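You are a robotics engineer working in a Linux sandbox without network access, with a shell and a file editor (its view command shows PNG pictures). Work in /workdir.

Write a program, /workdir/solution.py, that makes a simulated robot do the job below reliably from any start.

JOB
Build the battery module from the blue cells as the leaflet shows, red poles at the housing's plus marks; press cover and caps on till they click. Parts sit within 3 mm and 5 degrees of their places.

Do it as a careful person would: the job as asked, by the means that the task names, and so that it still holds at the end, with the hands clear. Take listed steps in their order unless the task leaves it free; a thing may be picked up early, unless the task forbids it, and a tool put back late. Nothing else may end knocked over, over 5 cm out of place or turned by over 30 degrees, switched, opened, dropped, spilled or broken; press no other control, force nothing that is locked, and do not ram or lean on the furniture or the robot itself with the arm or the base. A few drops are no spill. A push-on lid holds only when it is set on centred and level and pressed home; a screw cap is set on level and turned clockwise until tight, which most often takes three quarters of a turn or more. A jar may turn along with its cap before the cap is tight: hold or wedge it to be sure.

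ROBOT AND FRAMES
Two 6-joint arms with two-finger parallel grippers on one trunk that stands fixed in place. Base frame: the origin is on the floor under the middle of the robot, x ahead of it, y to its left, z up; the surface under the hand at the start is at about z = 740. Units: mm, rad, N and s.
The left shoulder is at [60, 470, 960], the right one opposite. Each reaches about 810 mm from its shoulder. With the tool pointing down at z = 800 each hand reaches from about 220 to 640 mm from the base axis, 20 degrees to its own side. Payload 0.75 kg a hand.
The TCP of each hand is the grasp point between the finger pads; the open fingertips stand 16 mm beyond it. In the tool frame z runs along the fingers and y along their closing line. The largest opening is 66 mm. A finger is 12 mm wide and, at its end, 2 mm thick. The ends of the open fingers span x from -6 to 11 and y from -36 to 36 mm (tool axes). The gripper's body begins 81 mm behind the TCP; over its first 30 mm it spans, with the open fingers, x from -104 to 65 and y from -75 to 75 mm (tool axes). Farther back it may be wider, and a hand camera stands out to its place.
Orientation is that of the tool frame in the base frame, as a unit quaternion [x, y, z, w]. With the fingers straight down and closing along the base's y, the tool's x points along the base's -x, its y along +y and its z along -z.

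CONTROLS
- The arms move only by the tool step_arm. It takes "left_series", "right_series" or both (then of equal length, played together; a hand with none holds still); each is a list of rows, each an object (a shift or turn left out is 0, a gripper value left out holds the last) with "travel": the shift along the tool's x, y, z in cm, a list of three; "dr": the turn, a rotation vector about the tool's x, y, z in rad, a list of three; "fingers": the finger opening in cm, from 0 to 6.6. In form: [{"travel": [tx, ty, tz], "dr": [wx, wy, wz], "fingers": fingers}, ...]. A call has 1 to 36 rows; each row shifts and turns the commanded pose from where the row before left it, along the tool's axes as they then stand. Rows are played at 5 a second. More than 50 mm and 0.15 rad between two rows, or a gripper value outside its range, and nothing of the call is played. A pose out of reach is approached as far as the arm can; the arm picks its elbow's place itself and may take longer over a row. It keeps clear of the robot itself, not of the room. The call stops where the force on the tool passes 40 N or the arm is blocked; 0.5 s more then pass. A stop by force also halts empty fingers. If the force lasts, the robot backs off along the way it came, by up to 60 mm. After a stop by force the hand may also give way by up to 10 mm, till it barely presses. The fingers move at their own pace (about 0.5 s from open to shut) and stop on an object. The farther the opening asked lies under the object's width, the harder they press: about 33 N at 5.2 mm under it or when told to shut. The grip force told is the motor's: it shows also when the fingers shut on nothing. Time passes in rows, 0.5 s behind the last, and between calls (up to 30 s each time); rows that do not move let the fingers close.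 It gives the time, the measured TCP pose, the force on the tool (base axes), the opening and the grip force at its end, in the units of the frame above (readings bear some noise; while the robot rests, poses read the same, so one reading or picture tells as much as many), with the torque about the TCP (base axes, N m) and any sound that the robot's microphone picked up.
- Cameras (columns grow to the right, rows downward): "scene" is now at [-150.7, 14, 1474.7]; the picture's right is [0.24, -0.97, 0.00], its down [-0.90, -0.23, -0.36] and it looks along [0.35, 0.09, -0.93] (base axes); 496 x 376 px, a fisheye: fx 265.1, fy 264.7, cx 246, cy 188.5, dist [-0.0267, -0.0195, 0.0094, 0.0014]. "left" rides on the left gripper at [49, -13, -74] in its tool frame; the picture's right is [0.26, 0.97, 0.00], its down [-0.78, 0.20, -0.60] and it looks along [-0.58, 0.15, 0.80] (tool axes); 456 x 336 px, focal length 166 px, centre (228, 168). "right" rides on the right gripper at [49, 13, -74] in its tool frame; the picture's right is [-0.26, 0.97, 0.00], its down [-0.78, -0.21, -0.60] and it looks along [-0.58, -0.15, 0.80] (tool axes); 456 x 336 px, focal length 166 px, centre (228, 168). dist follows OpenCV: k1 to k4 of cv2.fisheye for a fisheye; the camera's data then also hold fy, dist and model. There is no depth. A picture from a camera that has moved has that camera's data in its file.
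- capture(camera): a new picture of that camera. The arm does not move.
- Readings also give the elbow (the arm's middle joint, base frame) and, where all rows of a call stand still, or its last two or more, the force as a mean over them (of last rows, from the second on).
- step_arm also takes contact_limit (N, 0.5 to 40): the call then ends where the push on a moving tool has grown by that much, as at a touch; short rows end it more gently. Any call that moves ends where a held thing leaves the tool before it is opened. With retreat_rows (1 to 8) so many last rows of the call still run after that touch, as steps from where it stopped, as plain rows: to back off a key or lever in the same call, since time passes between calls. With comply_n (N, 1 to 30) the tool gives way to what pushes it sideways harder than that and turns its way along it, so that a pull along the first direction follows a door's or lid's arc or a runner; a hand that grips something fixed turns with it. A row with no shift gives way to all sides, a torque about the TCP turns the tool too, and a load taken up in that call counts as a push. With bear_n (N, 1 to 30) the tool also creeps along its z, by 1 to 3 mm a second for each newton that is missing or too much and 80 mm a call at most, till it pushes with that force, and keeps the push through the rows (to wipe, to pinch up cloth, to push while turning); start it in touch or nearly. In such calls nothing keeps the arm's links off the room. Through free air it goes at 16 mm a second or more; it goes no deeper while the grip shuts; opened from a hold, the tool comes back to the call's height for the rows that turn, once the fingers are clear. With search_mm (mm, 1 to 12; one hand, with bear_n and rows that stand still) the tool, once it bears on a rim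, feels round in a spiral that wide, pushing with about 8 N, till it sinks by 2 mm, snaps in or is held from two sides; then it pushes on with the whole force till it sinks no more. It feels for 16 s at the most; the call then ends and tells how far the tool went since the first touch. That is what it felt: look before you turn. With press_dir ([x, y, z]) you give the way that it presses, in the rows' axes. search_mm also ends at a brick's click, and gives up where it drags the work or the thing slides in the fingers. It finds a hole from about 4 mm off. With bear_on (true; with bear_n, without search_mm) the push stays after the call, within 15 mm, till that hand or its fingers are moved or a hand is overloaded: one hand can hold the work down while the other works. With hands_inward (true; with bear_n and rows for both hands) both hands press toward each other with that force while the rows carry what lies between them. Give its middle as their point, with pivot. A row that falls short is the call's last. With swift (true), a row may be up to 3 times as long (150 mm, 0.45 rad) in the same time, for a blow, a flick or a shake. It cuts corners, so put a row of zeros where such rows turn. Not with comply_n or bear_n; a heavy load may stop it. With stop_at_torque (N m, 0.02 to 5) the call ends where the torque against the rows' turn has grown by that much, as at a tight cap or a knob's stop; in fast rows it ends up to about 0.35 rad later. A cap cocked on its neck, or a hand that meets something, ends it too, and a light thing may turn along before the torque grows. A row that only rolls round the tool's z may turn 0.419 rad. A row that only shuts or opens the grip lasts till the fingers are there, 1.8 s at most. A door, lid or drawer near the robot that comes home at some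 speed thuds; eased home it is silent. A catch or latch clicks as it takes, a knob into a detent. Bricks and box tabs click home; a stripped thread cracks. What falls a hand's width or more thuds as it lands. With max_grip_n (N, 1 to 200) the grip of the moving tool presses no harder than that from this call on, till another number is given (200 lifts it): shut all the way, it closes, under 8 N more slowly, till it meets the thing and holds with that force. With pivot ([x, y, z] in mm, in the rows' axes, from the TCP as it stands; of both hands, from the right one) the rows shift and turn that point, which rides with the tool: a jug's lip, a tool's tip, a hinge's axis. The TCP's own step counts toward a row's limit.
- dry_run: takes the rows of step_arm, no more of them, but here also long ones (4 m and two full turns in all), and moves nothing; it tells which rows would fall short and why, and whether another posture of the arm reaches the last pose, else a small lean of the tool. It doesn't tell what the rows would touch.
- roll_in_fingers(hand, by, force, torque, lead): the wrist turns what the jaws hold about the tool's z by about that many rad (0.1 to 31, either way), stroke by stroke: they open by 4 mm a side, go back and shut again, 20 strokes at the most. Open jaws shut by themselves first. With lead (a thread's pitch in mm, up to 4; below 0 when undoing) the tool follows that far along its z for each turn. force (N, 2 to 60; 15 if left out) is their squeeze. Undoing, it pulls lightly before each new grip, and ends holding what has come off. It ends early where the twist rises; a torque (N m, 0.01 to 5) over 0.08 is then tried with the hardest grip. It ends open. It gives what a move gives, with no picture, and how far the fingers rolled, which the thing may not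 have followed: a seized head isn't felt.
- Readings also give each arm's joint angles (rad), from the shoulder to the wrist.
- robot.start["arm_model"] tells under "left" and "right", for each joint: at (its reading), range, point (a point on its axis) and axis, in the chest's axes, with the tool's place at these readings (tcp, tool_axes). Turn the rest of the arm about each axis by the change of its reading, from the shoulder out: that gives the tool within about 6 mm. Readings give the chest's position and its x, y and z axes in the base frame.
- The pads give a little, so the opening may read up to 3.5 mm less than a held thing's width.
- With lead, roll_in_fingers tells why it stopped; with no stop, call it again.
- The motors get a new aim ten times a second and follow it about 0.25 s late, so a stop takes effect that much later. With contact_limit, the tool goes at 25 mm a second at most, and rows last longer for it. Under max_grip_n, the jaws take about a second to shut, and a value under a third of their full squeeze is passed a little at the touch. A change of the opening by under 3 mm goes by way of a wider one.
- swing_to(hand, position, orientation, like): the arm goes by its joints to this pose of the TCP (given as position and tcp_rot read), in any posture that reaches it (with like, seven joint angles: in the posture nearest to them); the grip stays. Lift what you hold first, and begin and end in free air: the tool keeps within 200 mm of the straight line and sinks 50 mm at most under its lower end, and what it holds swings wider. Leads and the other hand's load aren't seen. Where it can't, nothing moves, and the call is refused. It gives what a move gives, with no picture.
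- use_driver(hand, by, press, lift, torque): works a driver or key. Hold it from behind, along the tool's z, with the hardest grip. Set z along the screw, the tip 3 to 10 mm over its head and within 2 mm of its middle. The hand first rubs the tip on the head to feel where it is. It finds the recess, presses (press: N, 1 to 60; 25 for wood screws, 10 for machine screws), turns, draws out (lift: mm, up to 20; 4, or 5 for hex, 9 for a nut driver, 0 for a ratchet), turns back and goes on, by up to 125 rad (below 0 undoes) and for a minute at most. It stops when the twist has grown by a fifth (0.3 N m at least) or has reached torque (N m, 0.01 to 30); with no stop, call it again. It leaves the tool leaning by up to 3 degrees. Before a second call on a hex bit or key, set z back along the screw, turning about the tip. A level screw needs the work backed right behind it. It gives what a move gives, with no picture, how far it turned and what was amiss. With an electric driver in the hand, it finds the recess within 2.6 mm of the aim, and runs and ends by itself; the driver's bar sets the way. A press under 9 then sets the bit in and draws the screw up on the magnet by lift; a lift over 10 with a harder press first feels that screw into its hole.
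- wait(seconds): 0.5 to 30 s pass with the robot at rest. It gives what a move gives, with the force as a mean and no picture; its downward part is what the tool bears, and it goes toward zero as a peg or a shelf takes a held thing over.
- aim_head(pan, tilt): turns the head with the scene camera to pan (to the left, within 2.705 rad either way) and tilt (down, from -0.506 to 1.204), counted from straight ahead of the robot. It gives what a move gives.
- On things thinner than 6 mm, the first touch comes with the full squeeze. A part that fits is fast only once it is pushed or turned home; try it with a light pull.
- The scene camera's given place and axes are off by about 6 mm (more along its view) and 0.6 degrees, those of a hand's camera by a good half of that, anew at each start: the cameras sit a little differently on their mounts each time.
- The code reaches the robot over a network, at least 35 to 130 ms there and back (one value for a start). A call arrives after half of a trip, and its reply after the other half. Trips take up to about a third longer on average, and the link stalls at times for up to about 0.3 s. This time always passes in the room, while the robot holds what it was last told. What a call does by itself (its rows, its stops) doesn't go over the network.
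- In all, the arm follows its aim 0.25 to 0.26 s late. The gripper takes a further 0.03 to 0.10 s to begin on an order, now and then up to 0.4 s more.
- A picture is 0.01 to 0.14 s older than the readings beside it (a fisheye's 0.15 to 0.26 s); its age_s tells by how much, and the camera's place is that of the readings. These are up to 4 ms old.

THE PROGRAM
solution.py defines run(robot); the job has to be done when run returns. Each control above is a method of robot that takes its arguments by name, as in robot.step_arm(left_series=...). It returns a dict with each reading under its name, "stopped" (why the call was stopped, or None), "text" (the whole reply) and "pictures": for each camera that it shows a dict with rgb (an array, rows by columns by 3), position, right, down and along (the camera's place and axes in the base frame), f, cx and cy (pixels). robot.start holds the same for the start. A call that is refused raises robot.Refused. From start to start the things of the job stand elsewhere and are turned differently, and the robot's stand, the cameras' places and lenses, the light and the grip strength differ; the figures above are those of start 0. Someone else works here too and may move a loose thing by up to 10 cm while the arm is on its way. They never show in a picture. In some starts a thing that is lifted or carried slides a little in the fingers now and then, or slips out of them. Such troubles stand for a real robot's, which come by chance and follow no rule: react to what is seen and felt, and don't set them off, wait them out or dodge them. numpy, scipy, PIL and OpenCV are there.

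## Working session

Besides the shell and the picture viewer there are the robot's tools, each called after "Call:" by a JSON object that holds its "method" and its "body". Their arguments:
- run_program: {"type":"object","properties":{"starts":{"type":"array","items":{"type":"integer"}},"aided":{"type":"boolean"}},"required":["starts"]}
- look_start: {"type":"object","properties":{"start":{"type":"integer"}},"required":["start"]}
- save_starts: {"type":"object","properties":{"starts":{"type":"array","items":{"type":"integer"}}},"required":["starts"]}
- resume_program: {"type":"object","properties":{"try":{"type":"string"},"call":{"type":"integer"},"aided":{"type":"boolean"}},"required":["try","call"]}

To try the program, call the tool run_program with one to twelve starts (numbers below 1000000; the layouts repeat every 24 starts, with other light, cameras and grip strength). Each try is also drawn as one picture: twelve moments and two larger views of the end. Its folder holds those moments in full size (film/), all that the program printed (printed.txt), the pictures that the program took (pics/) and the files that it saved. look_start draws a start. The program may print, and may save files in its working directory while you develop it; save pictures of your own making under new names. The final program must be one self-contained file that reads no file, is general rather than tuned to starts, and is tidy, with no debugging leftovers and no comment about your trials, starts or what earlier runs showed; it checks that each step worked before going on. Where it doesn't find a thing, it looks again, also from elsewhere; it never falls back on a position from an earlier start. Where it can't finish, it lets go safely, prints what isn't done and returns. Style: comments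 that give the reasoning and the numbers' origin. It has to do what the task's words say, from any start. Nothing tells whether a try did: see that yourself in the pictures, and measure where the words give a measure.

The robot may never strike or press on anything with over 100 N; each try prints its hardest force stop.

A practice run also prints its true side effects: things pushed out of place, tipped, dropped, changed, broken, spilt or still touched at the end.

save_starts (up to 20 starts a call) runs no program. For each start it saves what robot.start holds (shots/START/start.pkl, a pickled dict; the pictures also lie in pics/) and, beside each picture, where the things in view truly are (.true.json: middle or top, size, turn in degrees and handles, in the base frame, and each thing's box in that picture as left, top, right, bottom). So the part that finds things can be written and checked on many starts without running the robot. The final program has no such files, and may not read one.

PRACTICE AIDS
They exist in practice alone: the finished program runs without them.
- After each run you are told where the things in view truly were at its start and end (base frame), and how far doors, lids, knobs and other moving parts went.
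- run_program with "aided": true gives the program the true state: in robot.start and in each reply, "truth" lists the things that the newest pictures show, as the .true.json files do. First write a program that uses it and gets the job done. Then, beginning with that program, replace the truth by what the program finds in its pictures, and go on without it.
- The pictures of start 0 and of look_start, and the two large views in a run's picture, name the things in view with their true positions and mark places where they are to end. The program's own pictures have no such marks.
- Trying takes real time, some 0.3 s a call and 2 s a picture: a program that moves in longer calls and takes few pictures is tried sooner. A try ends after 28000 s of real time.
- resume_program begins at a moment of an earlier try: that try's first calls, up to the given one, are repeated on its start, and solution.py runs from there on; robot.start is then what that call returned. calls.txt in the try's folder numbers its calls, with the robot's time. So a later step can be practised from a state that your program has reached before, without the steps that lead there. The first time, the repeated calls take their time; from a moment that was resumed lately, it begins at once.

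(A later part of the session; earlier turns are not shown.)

```bash
cd /workdir && cat src/d_world.py
```

```text
# -------------------------------------------------------------------------------------------------- what is known where

MOUNTS = {side: shift((48.6, -sign * 12.85, -73.8)) @ turn(Z, sign * 165.165 * DEG) @ turn(Y, 36.63 * DEG)
          @ turn(Z, -np.pi / 2) for side, sign in zip(SIDES, (1, -1))}      # the hand cameras as the task gives them

# An arm's 24 errors: the zero of each joint, the place of its base, a lasting twist of the tool, and a drifting one for
# whatever changes with posture and load. Their sizes were measured by comparing readings with pictures.
DRIFT = spread(0.7, 0.15)
ARM_DOUBT = np.r_[np.array([1.2, 0.6, 0.6, 3, 3, 4]) * DEG, spread((5, 5, 2.5), 0.35), spread((1, 1, 2), 0.35), DRIFT]
CAMERA_DOUBT = {"left": ARM_DOUBT, "right": ARM_DOUBT, "scene": spread((5, 5, 9), 0.6)}
CAMERA_SLOTS = {"left": np.arange(24), "right": np.arange(24, 48), "scene": np.arange(48, 54)}
MOST_THINGS = 24

# How the work station is furnished, seen from the housing (x, y, degrees). The pictures refine these places.
NEIGHBOURS = ((TRAY, -305, -20, 0), (RACK, 300, 95, 0), (BIN, 440, 360, 2), (CLIPBOARD, -520, 360, 86))


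@dataclass(eq=False)
class Thing:
    kind: Kind
    pose: np.ndarray            # in the base frame; while held, in the tool's
    slots: np.ndarray           # its rows in the filter
    hand: str = None
    built_in: bool = False
    failed_picks: int = 0

    @property
    def middle(self):
        return apply(self.pose, self.kind.shape.middle[None])[0]


class Relief:
    """The height of everything on the table, on a 1 mm grid."""
    CORNER, SIZE = np.array([100, -800]), np.array([900, 1600])
    RADII = (0, 2, 4, 6, 8, 12, 18, 32)

    def __init__(self, things):
        self.heights = np.zeros(self.SIZE, np.uint8)
        # The robot keeps its hands off its own beam (x < 190, 105 mm high) and shoulders; sizes as dry_run gives them.
        self.heights[:90] = 105
        self.heights[:50, 230:430] = self.heights[:50, 1170:1370] = 255
        for thing in things:
            shape = thing.kind.shape
            for corners, planes in zip(shape.solids, shape.planes):
                self.add_solid(apply(thing.pose, corners), planes @ inv(thing.pose))

    def add_solid(self, corners, planes):
        low = np.clip(np.floor(corners[:, :2].min(0)).astype(int) - self.CORNER, 0, self.SIZE - 1)
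        high = np.clip(np.ceil(corners[:, :2].max(0)).astype(int) - self.CORNER + 1, low + 1, self.SIZE)
        patch = self.heights[low[0]:high[0], low[1]:high[1]]
        mask = np.zeros_like(patch)
        outline = cv2.convexHull(np.round(corners[:, :2] - self.CORNER - low)[:, ::-1].astype(np.int32))
        cv2.fillConvexPoly(mask, outline, 1)
        x, y = np.ogrid[low[0]:high[0], low[1]:high[1]]
        top = np.full(patch.shape, corners[:, 2].max())
        for a, b, c, d in planes[planes[:, 2] > 0.25]:
            top = np.minimum(top, -(a * (x + self.CORNER[0]) + b * (y + self.CORNER[1]) + d) / c)
        np.maximum(patch, np.clip(top - TABLE + 0.5, 0, 255).astype(np.uint8) * mask, out=patch)

    def cells(self, points):
        index = np.clip(points[..., :2] + (0.5 - self.CORNER), 0, self.SIZE - 1).astype(int)
        return index[..., 0], index[..., 1]

    def height(self, points, within=0):
        return TABLE + (self.widened[..., self.RADII.index(within)] if within else self.heights)[self.cells(points)]

    @cached_property
    def widened(self):
        """The greatest height within each of RADII."""
        layers = [self.heights]
        for step in np.diff(self.RADII):
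            circle = np.hypot(*np.mgrid[-step:step + 1, -step:step + 1]) < step + 0.3
            layers.append(cv2.dilate(layers[-1], np.uint8(circle)))
        return np.stack(layers, -1)

    def clearance(self, points):
        """About how far each point is from anything, up to 32 mm; below 0 inside."""
        above = (points[..., 2:] - TABLE).astype(np.float32) - self.widened[self.cells(points)]
        return np.minimum(above, np.float32(self.RADII)).max(-1)


class World:
    """The things on the table and the errors of arms and cameras, with their joint covariance."""

    def __init__(self):
        self.things, self.mat = [], None
        self.mishaps = []       # tool poses at which something went wrong
        self.mirages = []       # places where a part seemed to lie but could not be picked up
        self.mounts = dict(MOUNTS)
        self.errors = {camera: np.zeros(len(slots)) for camera, slots in CAMERA_SLOTS.items()}
        self.seen_at = {side: np.zeros(6) for side in SIDES}
        self.covariance = np.zeros((54 + 6 * MOST_THINGS,) * 2)
        self.rng = np.random.default_rng(0)
        self.doubt_cameras()

    # ---- bookkeeping

    def reset(self, slots, doubt):
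        self.covariance[slots], self.covariance[:, slots] = 0, 0
        self.covariance[slots, slots] = doubt ** 2

    def doubt_cameras(self, share=1):
        for camera, slots in CAMERA_SLOTS.items():
            self.reset(slots, CAMERA_DOUBT[camera] * (share if camera in SIDES else 1))

    def doubt(self, thing, doubt, afresh=True):
        """Sets or widens the uncertainty of a thing; doubt is about its middle, in the axes its pose is given in."""
        if afresh:
            self.reset(thing.slots, np.zeros(6))
        carry = adjoint(inv(thing.pose) @ shift(thing.middle)) * doubt
        self.covariance[np.ix_(thing.slots, thing.slots)] += carry @ carry.T

    def doubt_loose(self, thing):
        """The uncertainty of a thing just found. One that lies flat on the mat has its height and tilt from the mat."""
        flat = (thing.kind in FIXTURES or thing.kind not in (CELL, CARRIER) and thing.pose[2, 2] > 0.99999
                and abs(thing.pose[2, 3] - TABLE) < 0.1)
        self.doubt(thing, spread((6, 6, 0.2), (0.1, 0.1, 6)) if flat else spread(4, 5))

    def add(self, kind, pose):
        taken = {thing.slots[0] for thing in self.things}
        first = next(slot for slot in range(54, len(self.covariance), 6) if slot not in taken)
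        thing = Thing(kind, pose, np.arange(first, first + 6))
        self.things.append(thing)
        self.doubt_loose(thing)
        return thing

    def update(self, rows, misses, doubt):
        gain = self.covariance @ rows.T @ np.linalg.inv(rows @ self.covariance @ rows.T + np.diag(doubt ** 2))
        self.covariance -= gain @ rows @ self.covariance
        self.correct(gain @ misses)

    def tie(self, thing, base, pose, doubt):
        """An update of the filter from knowing that a thing rests on another one at about this pose."""
        rows = np.zeros((6, len(self.covariance)))
        rows[:, thing.slots], rows[:, base.slots] = np.eye(6), -adjoint(inv(thing.pose) @ base.pose)
        self.update(rows, untwist(inv(thing.pose) @ pose), doubt)

    def settle(self, part):
        """Likewise from knowing that a part with nothing else under it touches the mat with its lowest corner."""
        shape, up = part.kind.shape, part.pose[2, :3]
        lowest = shape.corners[(shape.corners @ up).argmin()]
        height = lowest @ up + part.pose[2, 3] - TABLE
        if 1 < abs(height) < 10 and (self.relief(part).height(apply(part.pose, shape.spots)) == TABLE).all():
            rows = np.zeros((1, len(self.covariance)))
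            rows[0, part.slots] = np.r_[up, np.cross(lowest, up)]
            self.update(rows, [-height], np.array([0.7]))

    def correct(self, change):
        for camera, slots in CAMERA_SLOTS.items():
            self.errors[camera] = self.errors[camera] + change[slots]
        for thing in self.things:
            thing.pose = thing.pose @ twist(change[thing.slots])

    def saved(self):
        return deepcopy(([thing.pose for thing in self.things], self.errors, self.seen_at, self.covariance))

    def restore(self, saved):
        poses, self.errors, self.seen_at, self.covariance = deepcopy(saved)
        for thing, pose in zip(self.things, poses):
            thing.pose = pose

    @property
    def housing(self):
        return self.things[0]

    def all_of(self, kind):
        return [thing for thing in self.things if thing.kind is kind]

    def relief(self, *without):
        return Relief([thing for thing in self.things if not thing.hand and thing not in without])

    # ---- the arms as they truly are

    def ends(self, side):
        errors = self.errors[side]
        return shift(SHOULDER[side]) @ twist(errors[6:12]), twist(errors[12:18] + errors[18:])

    def tool(self, side, joints):
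        base, tip = self.ends(side)
        return base @ chain(joints + self.errors[side][:6])[-1] @ tip

    def joints(self, side, tool):
        """What the joints have to read for the tool truly to be at these poses."""
        base, tip = self.ends(side)
        joints = solve_joints(inv(base) @ tool @ inv(tip)) - self.errors[side][:6]
        return (joints + np.pi) % (2 * np.pi) - np.pi

    def place_camera(self, picture):
        """Updates the picture's pose. Returns how its errors move the camera, as twists in the camera's axes."""
        side = picture.camera
        if side == "scene":
            picture.pose = picture.told @ twist(self.errors[side])
            return np.eye(6)
        tool = self.tool(side, picture.joints)
        picture.pose = tool @ self.mounts[side]
        by_joints, by_base = jacobian(picture.joints + self.errors[side][:6]), adjoint(inv(tool) @ self.ends(side)[0])
        return adjoint(inv(self.mounts[side])) @ np.c_[by_joints, by_base, np.eye(6), np.eye(6)]

    # ---- fitting to pictures

    def seen_from(self, picture, thing):
        return inv(self.mounts[thing.hand] if thing.hand else picture.pose) @ thing.pose

    def scene(self, picture, things=None):
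        """The things, the mat and the camera's own fingers, posed as the camera sees them."""
        scene = [(thing.kind.shape, self.seen_from(picture, thing))
                 for thing in (self.things if things is None else things)]
        scene.append((self.mat, inv(picture.pose)))
        return scene + self.fingers(picture)

    def fingers(self, picture):
        return [(shape, inv(self.mounts[picture.camera]) @ shift(sign * picture.gap / 2 * Y))
                for shape, sign in zip(FINGERS, both(1)) if picture.camera in SIDES]

    def backdrop(self, picture, without=None, around=None):
        return Backdrop(picture, self.scene(picture, [thing for thing in self.things if thing is not without]), around)

    def fit_mount(self, pictures):
        """Finds where a hand camera sits from the outline of its fingers: a grid search, then an edge fit."""
        mount = self.mounts[pictures[0].camera] = self.mounts[pictures[0].camera].copy()

        def blades(views):
            for picture in views:
                scene = self.fingers(picture)
                for index, (_, pose) in enumerate(scene):
                    points, across, paints = picture.outline(scene, index)
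                    tip = (paints[0] != paints[1]) & (points[:, 2] > -15)
                    yield picture, pose, (points[tip], across[tip], paints[:, tip])

        # The fingers have creases that look like their outline, but the mat never shows inside of them.
        past = cv2.GaussianBlur(np.max([picture.fits[MAT] for picture in pictures], 0), (0, 0), 1.2).astype(np.float32)
        offsets, contrast = grid(np.arange(-10, 11), np.arange(-10, 11), np.arange(-14, 15, 2)), 0
        for picture, pose, (points, across, paints) in blades(pictures[:1]):
            outward = 2 * across * np.where(paints[0] == FINGER, 1, -1)[:, None]
            pixels = picture.project(apply(pose, points) - (offsets @ mount[:3, :3])[:, None])
            outer, inner = (cv2.remap(past, (pixels + step).astype(np.float32), None, cv2.INTER_LINEAR)
                            for step in (outward, -outward))
            contrast = contrast + (outer - inner).sum(1)
        mount[:3, 3] += offsets[contrast.argmax()]
        for reach in (3, 2, 2):
            equations = [picture.edge_equations(pose, outline, reach) for picture, pose, outline in blades(pictures)]
            mount[:3, 3] -= np.linalg.solve(sum(e[0] for e in equations)[:3, :3], sum(e[1] for e in equations)[:3])

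    def aim_roughly(self, picture, covariance):
        """The twist of the camera, drawn from its covariance, under which the known things' paints fit best."""
        rays = picture.rays(grid(np.arange(1, picture.size[0], 3), np.arange(1, picture.size[1], 3)))
        depth, paint, _ = cast(self.scene(picture), rays)
        paints = paint.reshape(-1, len(range(1, picture.size[1], 3))).astype(np.uint8)
        fingers = cv2.resize((paints.T == FINGER).astype(np.float32), tuple(picture.size))
        border = cv2.morphologyEx(np.where(np.isin(paints, (UNKNOWN, FINGER)), MAT, paints), cv2.MORPH_GRADIENT,
                                  np.ones((5, 5))).ravel() > 0
        chosen = self.rng.permutation(np.flatnonzero(border & ~np.isin(paint, (UNKNOWN, FINGER))))[:900]
        if len(chosen) < 100:
            return np.zeros(6)
        points, paint = rays[chosen] * depth[chosen, None], paint[chosen]
        fits = picture.fits * (1 - fingers) + 140 * fingers     # what is hidden or out of view fits halfway
        best, root = np.zeros((1, 6)), np.linalg.cholesky(covariance)
        for count, scale, blur in ((2500, 1.4, 4), (600, 0.4, 3), (600, 0.25, 2), (400, 0.12, 1), (400, 0.06, 1)):
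            soft = np.array([cv2.GaussianBlur(fit, (0, 0), blur) for fit in fits])
            steps = np.r_[best, np.resize(best, (count, 6)) + scale * self.rng.normal(size=(count, 6)) @ root.T]
            pixels = picture.project(apply(inv(twist(steps)).astype(np.float32), points.astype(np.float32)))
            column, row = np.moveaxis(np.clip(pixels + 0.5, 0, picture.size - 1).astype(int), -1, 0)
            score = np.where(picture.inside(pixels), soft[paint, row, column], 140).mean(1)
            best = steps[np.argsort(0.1 * (np.linalg.solve(root, steps.T) ** 2).sum(0) - score)[:12]]
        return best[0]

    def drift(self, picture):
        """The drifting error fades into a new one as the joints move, over about 1 rad."""
        side = picture.camera
        kept = 0.98 * np.exp(-np.linalg.norm(picture.joints - self.seen_at[side]))
        slots, self.seen_at[side] = CAMERA_SLOTS[side][18:], picture.joints
        self.errors[side][18:] *= kept
        self.covariance[slots] *= kept
        self.covariance[:, slots] *= kept
        self.covariance[slots, slots] += (1 - kept ** 2) * DRIFT ** 2

    def observe(self, picture, without=()):
        """One update of the filter: the edges of all known things are drawn onto those of the picture.

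        Returns for each thing in view the share of its edges that the picture bears out.
        """
        camera, own = picture.camera, CAMERA_SLOTS[picture.camera]
        if camera in SIDES:
            self.drift(picture)
        things = [thing for thing in self.things if thing not in without]
< truncated lines 288-334 >
...     density = Backdrop(picture, self.fingers(picture)).gain(seen, MAT)[1]
            votes = votes + density * (picture.fit(MAT, picture.project(seen)) - 0.5)
        wide = cv2.morphologyEx(np.uint8(votes > 0).reshape(300, -1), cv2.MORPH_OPEN, np.ones((9, 9))).ravel() > 0
        if wide.sum() < 9000:
            raise Setback("the mat is not in view")
        outline = cv2.approxPolyDP(cv2.convexHull(places[wide, :2].astype(np.float32)), 4, True)[:, 0]
        self.mat = Shape([(np.array([(x, y, z) for x, y in outline for z in (TABLE - 1, TABLE - 0.3)]), MAT)])

    def inset(self, points):
        """How far inside the mat's edge each point lies."""
        sides = self.mat.planes[0][np.abs(self.mat.planes[0][:, 2]) < 0.5]
        return -(points[..., :2] @ sides[:, :2].T + sides[:, 3]).max(-1)

    def best_pose(self, kind, backdrops, place, rests, floors):
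        """Tries a kind of thing near a place, in each rest on each floor. Returns the pose, its gain and its area."""
        shape, count = kind.shape, 240
        jitter = np.r_[np.ones(2) * (3 + 0.2 * shape.radius), 0]
        found = []
        for rest, floor in product(rests, floors):
            seeds = kind.resting(rest, (*place[:2], floor) + jitter * self.rng.normal(size=(count, 3)),
                                 np.linspace(0, 2 * np.pi, count))
            found.append(climb(shape, backdrops, seeds, np.r_[0.6 * jitter, 0, 0, 12 * DEG], self.rng,
                               10 if len(rests) == 1 else 6))
        return max(found, key=lambda result: result[1])

    def polish(self, kind, backdrops, pose, gain, area):
        """Lets a part tilt and rise as well, and tries the poses that look almost the same. Returns the best."""
        shape = kind.shape
        if not kind.lookalikes:
            free = climb(shape, backdrops, pose[None].repeat(4, 0), spread(3, 10), self.rng)
            return free[0] if free[1] > gain + 0.25 * area else pose
        pose = climb(shape, backdrops, pose[None].repeat(12, 0), spread(5, 9), self.rng)[0]
        poses = [climb(shape, backdrops, (pose @ change)[None].repeat(3, 0), spread(2, 3), self.rng, 5)[0]
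                 for change in kind.lookalikes]
        return max(poses, key=lambda pose: sum(backdrop.exact_score(kind, pose)[0] for backdrop in backdrops))

    def find(self, kind, backdrops, near=None, unusual=False):
        """Looks in the pictures for one more thing of a kind, and adds it to the world and the backdrops.

        Places are ranked by how much of the kind's paint all pictures show there; the best few are tried in full.
        """
        relief = self.relief()
        xs, ys = np.arange(180, 790, 4), np.arange(-660, 680, 4)
        if near is not None:
            xs, ys = (np.arange(c - near[1], c + near[1], 3) for c in near[0][:2])
        places = grid(xs, ys, [0])
        # Small parts lie on whatever is there. Large ones lie on or near the mat, unless they fell onto the module.
        supports = [relief.height(places)] if kind in SMALL else [TABLE] + unusual * [relief.height(places, 18)]
        size = min(kind.shape.radius / 4, 16) / (xs[1] - xs[0])
        votes = []
        levels = {CELL: (14, 50), HOUSING: (30,)}.get(kind, (np.clip(kind.shape.middle[2], 4, 12),))
        for support, level in product(supports, levels):
            places[:, 2] = support + level
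            gains = weights = 0
            for backdrop in backdrops:
                gain, density = backdrop.gain(apply(backdrop.view, places).astype(np.float32), kind.paint)
                gains, weights = gains + np.maximum(gain, -0.3) * np.sqrt(density), weights + np.sqrt(density)
            vote = (gains / (weights + 0.3 + 0.03 * len(backdrops))).reshape(len(xs), len(ys))
            # Paint that goes on beyond the size of the part belongs to something else.
            votes.append(cv2.GaussianBlur(vote, (0, 0), size) - cv2.GaussianBlur(vote, (0, 0), 4 * size).clip(0))
        possible = self.inset(places) > 0
        if kind in SMALL:       # the next work station's things begin about 600 mm from the housing
            possible &= np.abs(places[:, 1] - self.housing.middle[1]) < 560
        if kind in SMALL and near is None:      # the housing's marks and clamps would pass for small parts
            possible &= (np.abs(apply(inv(self.housing.pose), places)[:, :2]) > (135, 50)).any(1)
        votes = np.where(possible, np.max(votes, 0).ravel(), -1)
        best, reach = (0.1, None), 0.7 * kind.shape.radius + 8
        for _ in range(5):
            place = places[votes.argmax()]
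            if votes.max() < -0.12:
                break
            votes[np.linalg.norm(places - place, axis=1) < reach] = -1
            sights = np.array([backdrop.gain(apply(backdrop.view, place + 10 * Z[None]), kind.paint)[1][0]
                               for backdrop in backdrops])
            views = [backdrops[index] for index in np.argsort(-sights)[:6] if sights[index] > 0]
            if not views:
                continue
            ground = relief.height(place + grid(*[(-4, 0, 4)] * 2, [0]))
            floors = [ground.min() if kind in SMALL else TABLE]
            if kind not in SMALL and unusual and ground.max() > TABLE + 40:
                floors.append(ground.max())
            found = self.best_pose(kind, views, place, kind.rests if unusual else kind.rests[:kind.usual], floors)
            pose = found[0] if kind in FIXTURES else self.polish(kind, views, *found)
            gain, area, forfeit = sum(backdrop.exact_score(kind, pose) for backdrop in views)
            quality = (gain - 2 * forfeit) / (area + 20 + 6 * len(backdrops))
            middle = apply(pose, kind.shape.middle[None])[0]
            if any(np.linalg.norm(middle - mirage) < 40 for mirage in self.mirages):
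                quality /= 2
            if quality > best[0] and self.inset(middle) > 2:
                best = quality, pose
            if best[0] > (0.5 if kind.count > 1 else 0.75):
                break
        if best[1] is None:
            return None
        thing = self.add(kind, best[1])
        for backdrop in backdrops:
            backdrop.draw([(kind.shape, backdrop.view @ thing.pose)])
        return thing

    def backdrop_for(self, thing, picture, margin=0):
        """The thing's pose in the base frame, and the patch of the picture round it with all else drawn in."""
        pose, shape = picture.pose @ self.seen_from(picture, thing), thing.kind.shape
        return pose, self.backdrop(picture, thing, (apply(pose, shape.middle[None])[0], shape.radius + margin))

    def presence(self, thing, pictures):
        """How well the pictures bear out that the thing is where it is believed to be, from -1 to 1."""
        gain, area = 0, 20
        for pose, backdrop in (self.backdrop_for(thing, picture) for picture in pictures):
            gain, area = backdrop.exact_score(thing.kind, pose)[:2] + (gain, area)
        return gain / area

    def reacquire(self, thing, picture, steps):
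        """Moves a thing to the pose nearby where its paints fit best. Returns whether they fit much better there."""
        pose, backdrop = self.backdrop_for(thing, picture, 4 * steps[0])
        found = climb(thing.kind.shape, [backdrop], pose[None].repeat(8, 0), steps, self.rng, 8)[0]
        (before, area, _), (after, _, _) = (backdrop.exact_score(thing.kind, guess) for guess in (pose, found))
        thing.pose = thing.pose @ inv(pose) @ found
        self.doubt(thing, spread(3, 5))
        return after > before + 0.15 * area + 20

    def tell_apart(self, thing, pictures):
        """Takes on a pose that looks almost the same if 100 px or more speak for it. Returns whether there is one."""
        gains = sum(np.array([backdrop.exact_score(thing.kind, pose @ change)[0] for change in thing.kind.lookalikes])
                    for pose, backdrop in (self.backdrop_for(thing, picture, PITCH) for picture in pictures))
        if gains.max() < gains[0] + 100:
            return False
        thing.pose = thing.pose @ thing.kind.lookalikes[gains.argmax()]
        self.doubt(thing, spread(2, 3))
        return True

    def tell_ends(self, cap, picture):
        """Takes a cap to be the other way up if its hole shows at the wrong end. Returns whether it does.

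        In pictures the open end's middle is over 1.3 times darker than its rim, the closed end's under 1.1 times.
        """
        pose, middle = self.seen_from(picture, cap), cap.kind.shape.middle
        eye = inv(pose)[:3, 3]
        top = eye[2] > middle[2]
        end, rings = 2 * middle * top, np.r_[disc(0, 0, 1, [0]), disc(0, 0, 4.8, [0])]
        pixels = picture.project(apply(pose @ shift(end + grid((-1, 0, 1), (-1, 0, 1), [0])), rings))
        grey = cv2.remap(picture.rgb, pixels.astype(np.float32), None, cv2.INTER_LINEAR).mean(2) + 5
        contrast, facing = (np.sort(grey[:, 12:])[:, 2] / grey[:, :12].mean(1)).max(), abs(unit(eye - end)[2])
        wrong = contrast > 1.3 and facing > 0.3 if top else contrast < 1.1 and facing > 0.6
        if wrong:
            cap.pose = cap.pose @ shift(2 * middle) @ turn(X, np.pi)
            self.doubt(cap, spread(1, 1.5))
        return wrong

    def measure(self, part, picture):
        """Fits a part, and all else in view, to a close picture. Returns whether the part is there.

        Edges pull a part in only from about 3 mm away, so poses that its paints suggest are tried as well. The best fit
        is judged mostly by the edges, since silver on the white carrier hardly shows by its paint.
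        """
        for thing in self.things:
            if thing.kind in PARTS:     # any part may have been nudged a little
                self.doubt(thing, spread((0.1, 0.1, 0.02), (0.03, 0.03, 0.1)), afresh=False)
        self.doubt(part, spread(1, 1.5), afresh=False)
        start, believed = self.saved(), part.pose
        best = 0, start

        def fit(prior):
            self.covariance = prior.copy()
            agreement = self.observe(picture).get(part, 0)
            return agreement + 0.5 * np.clip(self.presence(part, [picture]), 0, 1) - doubtfulness()

        def doubtfulness():
            """A held part slides a little between the jaws, but never through them; a loose one is on the mat."""
            if not part.hand:
                return 2 * (self.inset(part.middle) < 0)
            slide = apply(part.pose @ inv(believed), TIP[None])[0] - TIP
            return 2 * (abs(slide[1]) > 4) + 0.01 * np.linalg.norm(slide)

        for steps in (None, spread(4, 7), spread(9, 20)):
            self.restore(start)
            self.place_camera(picture)
            # A small loose part has so few edges that other things could pass for it, unless its paints speak for it.
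            unsettled = best[0] < 0.75 and (part.hand or part.kind not in SMALL)
            if steps is None or self.reacquire(part, picture, steps) or unsettled:
                prior = self.covariance
                score = fit(prior)
                if steps is None and score < 0.5:       # the first fit may only have brought the right edges in reach
                    score = fit(prior)
                enough = 0.3 if part.hand and steps is None else 0.5    # the jaws' gap already vouches for a held part
                if score > max(best[0], enough):
                    best = score + 0.05, self.saved()
            if steps is not None and best[0] > 0.9:
                break
        self.restore(best[1])
        self.place_camera(picture)
        if best[1] is not start and not part.hand:
            for _ in range(2):
                if part.kind.lookalikes and self.tell_apart(part, [picture]):
                    self.observe(picture)
            if part.kind in CAPS:
                self.tell_ends(part, picture)
            self.settle(part)
        return best[1] is not start

    def find_station(self, picture):
        """Finds mat and housing in a scene picture, then the fixtures that stand round the housing."""
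        self.find_mat([picture])
        backdrop = self.backdrop(picture)
        housing = self.find(HOUSING, [backdrop])
        if not housing:
            raise Setback("the housing is not in view")
        if housing.pose[0, 1] < 0:      # its marks are too small to tell from here; they face the worker's side
            housing.pose = housing.pose @ turn(Z, np.pi)
        for _ in range(3):
            housing.pose = climb(HOUSING.shape, [self.backdrop(picture, housing)], housing.pose[None].repeat(12, 0),
                                 spread((8, 8, 0), (0, 0, 5)), self.rng)[0]
        self.observe(picture)
        for kind, x, y, yaw in NEIGHBOURS:
            self.add(kind, housing.pose @ shift((x, y, -6)) @ turn(Z, yaw * DEG))
        doubt = spread((45, 45, 0), (0, 0, 10))
        seeds = housing.pose @ shift((20, 290, -6)) @ twist(doubt * self.rng.normal(size=(400, 6)))
        self.add(LEAFLET, climb(LEAFLET.shape, [self.backdrop(picture)], seeds, doubt / 2, self.rng)[0])
        self.observe(picture)

    def find_parts(self, pictures, kinds, **how):
        """Looks in the pictures for all parts of these kinds that are still missing."""
        for picture in pictures:
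            self.place_camera(picture)
        backdrops = [self.backdrop(picture) for picture in pictures]
        for kind in kinds:
            while self.missing(kind) and self.find(kind, backdrops, **how):
                pass

    def missing(self, kind):
        return len(self.all_of(kind)) < kind.count

    def weed_out(self, things, pictures):
        """Forgets those of the things that the pictures don't bear out."""
        for picture in pictures:
            self.place_camera(picture)
        for thing in things:
            if thing.kind in PARTS and self.presence(thing, pictures) < 0.4:
                self.things.remove(thing)

    def take_stock(self, pictures):
        """From a first round of pictures: the cameras' mounts, the arms' errors and the parts.

        The large parts sharpen the cameras' poses, which in turn brings out the small ones.
        """
        for side in SIDES:
            self.fit_mount([picture for picture in pictures if picture.camera == side])
        for kinds in ((CELL, CARRIER, COVER), PARTS, ()):
            for picture in pictures:
                self.observe(picture)
            self.find_mat(pictures)     # from the head alone, the table's front face passes for 16 mm more of mat
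            for thing in self.things:
                if thing.kind.lookalikes and kinds:
                    self.tell_apart(thing, pictures)
            self.weed_out(self.things.copy(), pictures)
            if not kinds:
                break
            self.find_parts(pictures, kinds)
            # The same pictures are about to be used again; what they told before must not count twice.
            self.doubt_cameras(1 / 3)
            for thing in self.things:
                self.doubt_loose(thing)
```

```bash
cd /workdir && cat src/g_job.py
```

```text
# ------------------------------------------------------------------------------------------------------------- the job

def hand_pose(side, x, y, z, yaw, lean):
    """A pose given for the left hand, mirrored for the right one."""
    sign = 1 if side == "left" else -1
    return shift((x, sign * y, z)) @ turn(Z, sign * yaw * DEG) @ turn(Y, -lean * DEG) @ DOWN


PARKED = (220, 560, 1080, 30, 0)
# Views that between them show the whole mat from two sides or more, and turn every joint so that its zero can be told.
TOUR = ((370, 140, 980, -15, 8), (330, 110, 970, -125, -5), (470, 250, 980, -90, 10), (520, 110, 980, -50, 28),
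        (600, 230, 1020, -15, 22), (560, 330, 1020, 110, -8), (540, 450, 1020, 0, 0), (350, 400, 990, 20, -12),
        (300, 300, 990, -140, -15))
FINGERTIPS = TIP + grid([0], both(10), [0])
VIEWS = pinches([(0, 0, 0)], range(0, 360, 30), (0, 15, 30, 45), 66, 66)
VIEWS.poses = VIEWS.poses @ shift((40, 0, -170))    # from there the spot shows well clear of the fingers
PRESSED = (COVER,) + CAPS
RUN_UP = 15.0           # joints stick in short moves, so a part is lined up while it comes down this far


@dataclass(eq=False)
class Step:
    """One part of the leaflet, at its place in the housing's axes."""
    kind: Kind
    place: tuple
    yaws: tuple                 # degrees; all of these are right
    entry: float                # how far above its place it first meets the module
    part: Thing = None

    @property
    def lift(self):
        return 112 if self.kind is CELL else self.entry + RUN_UP    # a cell has to pass over the studs of the others

    @property
    def marks(self):
        """The points by which the part's place is judged."""
        return self.kind.studs if self.kind is CELL else self.kind.holes


def leaflet():
    """Cells 1, 3 and 5 red pole forward, 2, 4 and 6 the other way; the straps then join all six in a row."""
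    steps = [Step(CELL, (SLOTS[slot], 0, FLOOR), (180 * (slot % 2),), 45) for slot in (0, 2, 4, 1, 3, 5)]
    steps.append(Step(CARRIER, (0, 0, 94), (0,), 11))
    steps += [Step(COPPER_STRAP, (x, POLE, 98.7), (0, 180), 6.5) for x in (-60, 0, 60)]
    steps += [Step(COPPER_STRAP, (x, -POLE, 98.7), (0, 180), 6.5) for x in both(30)]
    steps += [Step(SILVER_STRAP, (x, -POLE, 98.7), (0, 180), 13.5) for x in both(90)]
    steps.append(Step(COVER, (0, 0, 98), (0, 180), 10))
    return steps + [Step(kind, (x, -POLE, 100.7), tuple(range(0, 360, 20)), 11.5)
                    for kind, x in zip(CAPS, both(END_STUD))]


def squared(kind, pose, gap):
    """A part's pose in the tool once the jaws have shut.

    They turn its nearest pair of faces flat against them, unless their gap tells that it has stuck askew.
    """
    closing = pose[1, :3]
    faces = np.eye(3)[np.abs(closing).argmax()]
    if kind in CAPS and not faces[2]:
        faces = unit(closing * (1, 1, 0))
    normal = pose[:3, :3] @ faces * np.sign(faces @ closing)
    flat = shift(TIP) @ turn(unit(np.cross(normal, Y)), np.arccos(min(normal[1], 1))) @ shift(-TIP) @ pose
    if gap > np.ptp(apply(flat, kind.shape.corners)[:, 1]) + 2.5:
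        return pose
    return shift(-apply(flat, kind.shape.middle[None])[0, 1] * Y) @ flat


def toppled(cap):
    """How a cap comes to rest on the mat: on an end, or on its side if it leans by over 38 degrees."""
    axis = cap.pose[:3, 2]
    rest = unit(axis * ((0, 0, 1) if abs(axis[2]) > np.cos(38 * DEG) else (1, 1, 0)))
    tipping = turn(unit(np.cross(axis, rest)), np.arccos(min(axis @ rest, 1)))
    return cap.kind.resting(tipping @ frame(cap.pose[:3, :3]), (*cap.middle[:2], TABLE), 0)


class Job:
    def __init__(self, robot):
        self.robot, self.world, self.palette = robot, World(), Palette()
        self.arms = {side: Arm(robot, self.world, side) for side in SIDES}
        self.steps = leaflet()
        self.lost = []          # kinds of parts that went astray, each with the spot where it was last known

    # ---- looking

    def park(self, side):
        arm, pose = self.arms[side], hand_pose(side, *PARKED)
        if np.abs(arm.off(pose, FINGERTIPS)).max() > 40:
            arm.travel(pose)

    def use(self, side):
        """Only one arm is over the table at a time."""
        self.park(SIDES[side == "left"])
        return self.arms[side]

    def overview(self):
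        for side in SIDES:
            self.park(side)
        picture = Picture("scene", self.robot.capture(camera="scene")["pictures"]["scene"], self.palette, None)
        self.world.place_camera(picture)
        return picture

    def tour(self, variety=0):
        """Pictures from all views of the TOUR, each turned at random by up to so many degrees."""
        for side in SIDES:
            arm = self.use(side)
            for view in TOUR:
                poses = hand_pose(side, *view) @ turn(Z, self.world.rng.uniform(-variety, variety, 3) * DEG)
                arm.travel(poses[strain(self.world.joints(side, poses)).argmin()], 66)
                yield arm.capture()

    def look_round(self, spot):
        """Pictures of a spot from up to three sides, by the hand that gets there best."""
        relief, place = self.world.relief(), shift((*spot[:2], np.clip(spot[2], TABLE + 20, TABLE + 70)))
        costs = {side: effort(self.world, relief, side, VIEWS, place[None], 0).reshape(3, -1) for side in SIDES}
        side = min(SIDES, key=lambda side: np.minimum(costs[side].min(1), 20).sum())
        for poses, sector in zip(VIEWS.poses.reshape(3, -1, 4, 4), costs[side]):
            if sector.min() < HOPELESS:
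                self.use(side).travel(place @ poses[sector.argmin()], 66)
                yield self.arms[side].capture()

    def observed(self, pictures):
        pictures = list(pictures)
        for picture in pictures:
            self.world.observe(picture)
        return pictures

    def find_missing(self, kinds, pictures, near=None):
        """Finds missing parts in the pictures. What these bear out only weakly is looked at from close by."""
        world = self.world
        for _ in range(3):
            known = world.things.copy()
            world.find_parts(pictures, kinds, near=near, unusual=True)
            doubtful = [part for part in world.things if part not in known and world.presence(part, pictures) < 0.5]
            for part in doubtful:
                close = self.observed(self.look_round(part.middle))
                note("DOUBT", part.kind.name, part.middle, world.presence(part, pictures), world.presence(part, close))
                world.weed_out([part], close)
                pictures = pictures + close
            if all(part in world.things for part in doubtful):
                return

    def survey(self, pans):
        self.world.things.clear()
        self.robot.aim_head(pan=next(pans), tilt=0.85)
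        picture = self.overview()
        self.world.find_station(picture)
        pictures = [picture, *self.tour()]
        self.world.take_stock(pictures)
        self.find_missing(PARTS, pictures)
        return True

    def search(self, kind, spot=None):
        """Looks for missing parts of a kind: round the spot where one was last, then over the whole mat."""
        pictures = []
        if spot is not None and self.world.missing(kind):
            pictures = self.observed(self.look_round(spot))
            self.find_missing([kind], pictures, (spot, 150))
        if self.world.missing(kind):
            self.find_missing([kind], pictures + self.observed(self.tour(25)))

    def look(self, arm, part):
        """Measures a part, and all else in view, with the hand's camera. Returns whether the part is there."""
        return self.world.measure(part, arm.capture())

    def forget(self, part, spot):
        """Drops a part from the world; it is looked for anew, round the spot, before anything else is done."""
        self.world.things.remove(part)
        self.lost.append((part.kind, spot))

    def lose(self, part, spot, why, tries=1):
        self.forget(part, spot)
        raise Setback(f"the {part.kind.name} {why}", tries)

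    # ---- where parts belong

    def places(self, step):
        """The poses at which a step's part may end, fitted to the studs as they truly stand."""
        housing, pose = self.world.housing.pose, shift(step.place)
        if step.kind is not CELL:
            studs = np.vstack([apply(inv(housing) @ done.part.pose, done.kind.studs)[:, :2]
                               for done in self.steps if done.part and done.kind.studs is not None] + [np.zeros(2)])
            holes = step.kind.holes[:, :2]
            misses = studs[None] - (holes + step.place[:2])[:, None]
            misses = misses[np.arange(len(holes)), np.linalg.norm(misses, axis=2).argmin(1)]
            if np.abs(misses).max() < 6:
                rows = np.vstack([[(1, 0, -y), (0, 1, x)] for x, y in holes])
                x, y, yaw = np.linalg.lstsq(rows, misses.ravel(), rcond=None)[0]
                pose = pose @ shift((x, y, 0)) @ turn(Z, yaw)
        return housing @ pose @ turn(Z, np.array(step.yaws) * DEG)

    def goals(self, step):
        """Where the hand needs room: fingers that reach below the carrier may stop on the cells and let it drop."""
        return shift((OVERREACH + 3) * Z * (step.kind is CARRIER)) @ self.places(step)

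    def misfit(self, step, pose):
        """Below 1 where a part at this pose sits in its place. On a stud or rim it would be 4 mm higher or more."""
        misses = np.abs(apply(pose, step.marks) - apply(self.places(step), step.marks)) / (3.5, 3.5, 3)
        return max(misses.max((1, 2)).min(), np.arccos(min(pose[2, 2], 1)) / (10 * DEG))

    def on_module(self, part):
        return (np.abs(apply(inv(self.world.housing.pose), part.middle[None])[0, :2]) < (125, 38)).all()

    # ---- handling

    def pick(self, leg):
        arm, part, grasp = self.use(leg.side), leg.part, leg.grasp.poses[0]
        part.failed_picks += 1
        if part.failed_picks > 4:
            self.world.mirages.append(part.middle)
            self.lose(part, None, "may not be there at all")
        planned = part.pose @ grasp
        arm.travel(shift(HOVER * Z) @ planned, leg.grasp.opening)
        if not self.look(arm, part):
            self.lose(part, planned[:3, 3], "is not where it was")
        target = part.pose @ grasp
        if (np.abs(apply(target, FINGERTIPS) - apply(planned, FINGERTIPS)).max() > 7
                or strain(self.world.joints(arm.side, target)) > 1.3):
            raise Setback(f"the {part.kind.name} lies otherwise than was thought")
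        try:
            self.take_hold(arm, leg, target)
        except Setback:
            self.world.mishaps.append(target)
            arm.grip(leg.grasp.opening)
            arm.rise(max(target[2, 3] + HOVER - arm.tool[2, 3], RUN_UP))
            raise
        part.pose, part.hand, arm.held = squared(part.kind, inv(arm.tool) @ part.pose, arm.gap), arm.side, part
        part.failed_picks, arm.opening = 0, min(max(leg.grasp.opening, arm.gap + 5), 66)
        self.world.doubt(part, spread((1, 0.5, 1), (1.5, 3, 1.5)))
        arm.rise(HOVER)
        self.check_hold(arm)
        return arm

    def take_hold(self, arm, leg, target):
        """Lowers the open fingers round a part and shuts them."""
        part, allowance = leg.part, -0.7 * Z    # they had better graze the mat than miss the edge of a thin part
        depth = apply(part.pose, part.kind.shape.corners)[:, 2].max() - apply(target, TIP[None])[0, 2]
        for _ in range(3):
            arm.lower(shift(allowance) @ target, min(depth + RUN_UP, HOVER), 2 * CREEP)
            miss = arm.off(target, TIP[None])[0]
            if np.abs(miss[:2]).max() < 2.2 and miss[2] < (0.8 if part.kind is CARRIER else 2) or miss[2] > 20:
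                break
            allowance = allowance - np.clip(miss, -4, 4) / 2
        # A rough grasp will do as long as the fingertips get past the part's top.
        if np.abs(miss[:2]).max() > 4.5 or miss[2] > max(4.5, (depth - 3) * leg.grasp.rough):
            raise Setback(f"the fingers don't get down to the {part.kind.name}")
        arm.grip(0)
        if not 0.45 * leg.grasp.width < arm.gap < leg.grasp.width + (7.5 if leg.grasp.rough else 6):
            raise Setback(f"the fingers shut to {arm.gap:.1f} mm, not on the {part.kind.name}")

    def check_hold(self, arm):
        """Measures anew how the part sits in the fingers, since it may slide at any time."""
        if arm.gap < 4 or not self.look(arm, arm.held):
            raise Setback(f"the {arm.held.kind.name} doesn't sit in the hand as it should")
        if arm.held.kind in CAPS and self.world.tell_ends(arm.held, arm.picture):
            raise Setback(f"the {arm.held.kind.name} is the other way up than was thought")

    def holding(self, arm):
        return Grasps(inv(arm.held.pose)[None], np.zeros(1), arm.gap, arm.opening)

    def easiest(self, arm, poses, lift=HOVER):
        """Which of the poses the held part is best brought to, and at what cost."""
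        costs = effort(self.world, self.world.relief(), arm.side, self.holding(arm), poses, lift)[0]
        return costs.argmin(), costs.min()

    def let_go(self, arm):
        """Opens the fingers, rises, and looks at the part where it stays."""
        part = arm.held
        part.pose, part.hand, arm.held = arm.tool @ part.pose, None, None
        if part.kind in CAPS and not self.on_module(part):
            part.pose = toppled(part)
        self.world.doubt(part, spread(1, 1.5))
        arm.grip(arm.opening)
        arm.rise(HOVER)
        if not (self.look(arm, part) or any(self.world.measure(part, view) for view in self.look_round(part.middle))):
            self.lose(part, part.middle, "did not stay where it was put")

    def put_down(self, arm, stop=None):
        """Sets the held part on the mat: at the planned stop, or else as nearly upright as the hand can hold it."""
        part = arm.held
        for tilt in (0, 20, 40, 60, 90, 120, 180):
            if stop is None or self.easiest(arm, stop[None])[1] >= HOPELESS:
                stops = free_places(self.world, self.world.relief(), part.kind, 6000, tilt)
                stop = stops[self.easiest(arm, stops)[0]]
        arm.travel(shift(HOVER * Z) @ stop @ inv(part.pose))
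        self.look(arm, part)
        arm.lower(shift(-Z) @ stop @ inv(part.pose), HOVER - RUN_UP, 2 * CREEP)
        self.let_go(arm)

    def push(self, part, side, start, end):
        """Pushes a part over the mat with the shut fingertips; it has run into something if they lag by 15 mm."""
        arm = self.use(side)
        self.world.mishaps.append(start)        # should this push not help, another one is tried next
        arm.travel(shift(HOVER * Z) @ start, 0)
        self.world.observe(arm.capture())
        arm.lower(start, HOVER - RUN_UP, 2 * CREEP)
        for share in (0.1, 0.4, 0.7, 1):
            pose = shift(share * (end - start)[:3, 3]) @ start
            if arm.play(arm.line(pose), 2 * CREEP) or np.abs(arm.off(pose, TIP[None])).max() > 15:
                break
        self.forget(part, part.middle + (arm.tool - start)[:3, 3])
        arm.rise(HOVER)

    def tip_over(self, cell, side, pose, way):
        arm = self.use(side)
        arm.travel(shift(HOVER * Z) @ pose, 0)
        arm.lower(shift(-3 * Z) @ pose, HOVER - RUN_UP, 2 * CREEP)
        self.forget(cell, cell.middle + way)
        arm.drag(way)
        arm.rise(HOVER)

    def build_in(self, arm, step):
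        part = arm.held
        choice, cost = self.easiest(arm, self.goals(step), step.lift)
        if cost >= DARING:
            self.world.mishaps.append(self.places(step)[choice] @ inv(part.pose))
            raise Setback(f"the {part.kind.name} can't be built in as it is held")

        def drop():
            """Fingers that reach below the carrier stop on the cells; it falls the rest of the way."""
            tips = apply(inv(part.pose), finger_points([0], [arm.gap]))
            return max(0, -tips[:, 2].min()) if step.kind is CARRIER else 0

        def above(height):
            return shift((height + drop()) * Z) @ self.places(step)[choice] @ inv(part.pose)

        def miss():
            return arm.off(above(0), apply(part.pose, step.marks)).mean(0)

        arm.travel(above(step.lift))
        if step.kind is CELL:
            self.check_hold(arm)
            arm.move(arm.line(above(step.lift - 6), above(step.entry + RUN_UP)))
        # A cell first goes only 12 mm into its slot: if it lands on the rim instead, it pushes with about 10 N.
        depth = step.entry - 12 if step.kind is CELL else -2
        arm.sounds = ""
        for attempt, sway in enumerate((0, 0, 2.5, -2.5, 0)):
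            self.check_hold(arm)
            # Along the pads, which is also along the camera's view, the part's place is vague: both sides are tried.
            aside = shift(sway * np.cross(arm.tool[:3, 1], Z))
            arm.lower(aside @ above(depth), step.entry + 3 - depth, CREEP)
            note("down", arm.off(above(max(depth, 0)), apply(part.pose, step.marks)).mean(0))
            if attempt and step.kind in SMALL + PRESSED and miss()[2] > 3 and "snap" not in arm.sounds:
                arm.feel_for_hole()
                note("searched", arm.off(above(max(depth, 0)), apply(part.pose, step.marks)).mean(0))
            if step.kind is CELL and miss()[2] < step.entry - 5:
                arm.play(arm.line(above(-2)), GENTLE)
                if miss()[2] > 2.5:
                    arm.press(10)
                note("down", arm.off(above(0), apply(part.pose, step.marks)).mean(0))
            for force in (10, 18, 26) if step.kind in PRESSED else ():
                if "snap" not in arm.sounds and miss()[2] < step.entry - 3 and np.hypot(*miss()[:2]) < 3.5:
                    arm.press(force)
                    note("pressed", force, arm.off(above(0), apply(part.pose, step.marks)).mean(0))
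            if "snap" in arm.sounds and step.kind in PRESSED:
                break
            self.check_hold(arm)
            misfit = self.misfit(step, shift(-drop() * Z) @ arm.tool @ part.pose)
            note("held misfit", misfit)
            # A cell or the carrier that is nearly down slides the rest of the way by its own weight.
            if step.kind not in PRESSED and misfit < {CELL: 2.6, CARRIER: 1.5}.get(step.kind, 1):
                break
            arm.rise(step.entry + RUN_UP - miss()[2])
        else:
            raise Setback(f"the {part.kind.name} does not go into its place")
        self.let_go(arm)
        note("misfit", self.misfit(step, part.pose), untwist(inv(self.places(step)[choice]) @ part.pose)[:3])
        if self.misfit(step, part.pose) >= 1 and step.kind not in PRESSED:
            raise Setback(f"the {part.kind.name} does not sit in its place")
        self.accept(step, part)

    def accept(self, step, part):
        """Ticks a step off. That its part rests on the module tells the filter how level it is, and how high."""
        step.part, part.built_in = part, True
        if step.kind not in PRESSED:
            place = max(self.places(step), key=lambda place: place[:3, 0] @ part.pose[:3, 0])
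            self.world.tie(part, self.world.housing, place, spread((1.5, 1.5, 0.4), (0.4, 0.4, 2)))

    def recover(self):
        """Brings the hands into a known state, empty and clear of everything, and finds what went astray."""
        for arm in self.arms.values():
            if arm.held and arm.gap < 4:
                self.forget(arm.held, arm.tool[:3, 3] * (1, 1, 0))
                arm.held = None
            if arm.held:
                self.put_down(arm)
        while self.lost:
            self.search(*self.lost.pop())

    def attempt(self, action, *arguments, tries=20):
        """Repeats an action until it tells that it is through."""
        while tries > 0:
            try:
                self.recover()
                if action(*arguments):
                    return True
                tries -= 1
            except (Setback, ValueError, IndexError, cv2.error) as setback:     # also a fit or plan with no data
                print("Setback:", setback)
                self.world.mishaps += [arm.tool for arm in self.arms.values()]
                tries -= getattr(setback, "tries", 1)
        return False

    # ---- the order of work

    def module(self):
        return [Thing(step.kind, self.places(step)[0], None) for step in self.steps]

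    def move_aside(self, part, limit):
        """Puts a part where it can wait for its turn, unless that costs more than the limit. Returns whether it did."""
        step = next(step for step in self.steps if step.kind is part.kind and not step.part)
        later = Relief([thing for thing in self.world.things if thing is not part] + self.module())
        leg = plan(self.world, part, self.goals(step), step.lift, later)
        note("ROOM", leg)
        if leg.cost < limit:
            self.put_down(self.pick(leg), leg.stop)
        return leg.cost < limit

    def clear_way(self, part):
        """Moves aside a neighbour that keeps the hand from a part, or else the part itself. Returns whether it did."""
        cost = ways_to_pick(self.world, part)[1].min()
        neighbour = in_the_way(self.world, part, cost)
        if neighbour is not None and self.move_aside(neighbour, HOPELESS):
            return True
        if cost < HOPELESS or self.on_module(part):
            return False
        new_cost, *push = plan_push(self.world, part)
        note("PUSH", part.kind.name, part.middle, cost, new_cost)
        if new_cost < cost - 5:
            self.push(part, *push)
            return True
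        if part.kind is CELL and abs(part.pose[2, 0]) < 0.3 and cost >= DARING:
            new_cost, *tipping = plan_tipping(self.world, part)
            note("TIP", new_cost)
            if new_cost < HOPELESS:
                self.tip_over(part, *tipping)
                return True
        return False

    def make_room(self):
        """Moves a part that the finished module would shut in, while the housing is empty. Returns if none is left."""
        world = self.world
        staying = [thing for thing in world.things if thing.kind not in (CELL, CARRIER)]
        for part in (part for kind in (CARRIER, COVER) + SMALL for part in world.all_of(kind)):
            later = Relief([thing for thing in staying if thing is not part] + self.module())
            cost = min(effort(world, later, side, grasps, part.pose[None]).min()
                       for side in SIDES for grasps in GRASPS[part.kind] if not grasps.rough)
            limit = np.inf if cost >= HOPELESS else cost + 2 * STOP_COST + EASY
            if cost > 6 and (cost >= HOPELESS and self.clear_way(part) or self.move_aside(part, limit)):
                return False
        return True

    def fell_into_place(self, step, part):
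        """Whether a part that got out of the fingers sits right all the same, as pictures from several sides show."""
        if step.kind in PRESSED or self.misfit(step, part.pose) > 1.5:
            return False
        found = [self.world.measure(part, picture) for picture in self.look_round(part.middle)]
        return any(found) and self.misfit(step, part.pose) < 1

    def advance(self, step):
        """Takes a part one leg nearer to the step's place. Returns whether it is there."""
        def loose(kind=step.kind):
            return [part for part in self.world.all_of(kind) if not part.built_in]

        if not loose():
            self.search(step.kind)
        if not loose():
            for cover in loose(COVER) if step.kind in SMALL else ():    # the last thing left that could hide it
                self.move_aside(cover, HOPELESS)
            raise Setback(f"no {step.kind.name} is to be seen", 5)
        parts = [part for part in loose() if self.on_module(part)][:1] or loose()
        if self.fell_into_place(step, parts[0]):
            self.accept(step, parts[0])
            return True
        goals = self.goals(step)
        part = min(parts, key=lambda part: plan(self.world, part, goals, step.lift, stops=()).cost)
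        if self.clear_way(part):
            return False
        leg = plan(self.world, part, goals, step.lift)
        note("LEG", leg)
        if leg.cost == np.inf:
            self.lose(part, part.middle, "can't be reached", 3)
        arm = self.pick(leg)
        if leg.home:
            self.build_in(arm, step)
        else:
            self.put_down(arm, leg.stop)
        return step.part is not None

    def build(self):
        if not self.attempt(self.survey, iter((0.05, -0.2, 0.3)), tries=3):
            return
        self.attempt(self.make_room)
        for step in self.steps:
            if not self.attempt(self.advance, step):
                return

    def withdraw(self):
        for side in SIDES:
            self.park(side)
        return True


def run(robot):
    job = Job(robot)
    job.build()
    job.attempt(job.withdraw, tries=8)
    undone = [step.kind.name for step in job.steps if not step.part]
    print("Not done: " + ", ".join(undone) if undone else "The module is built.")
```

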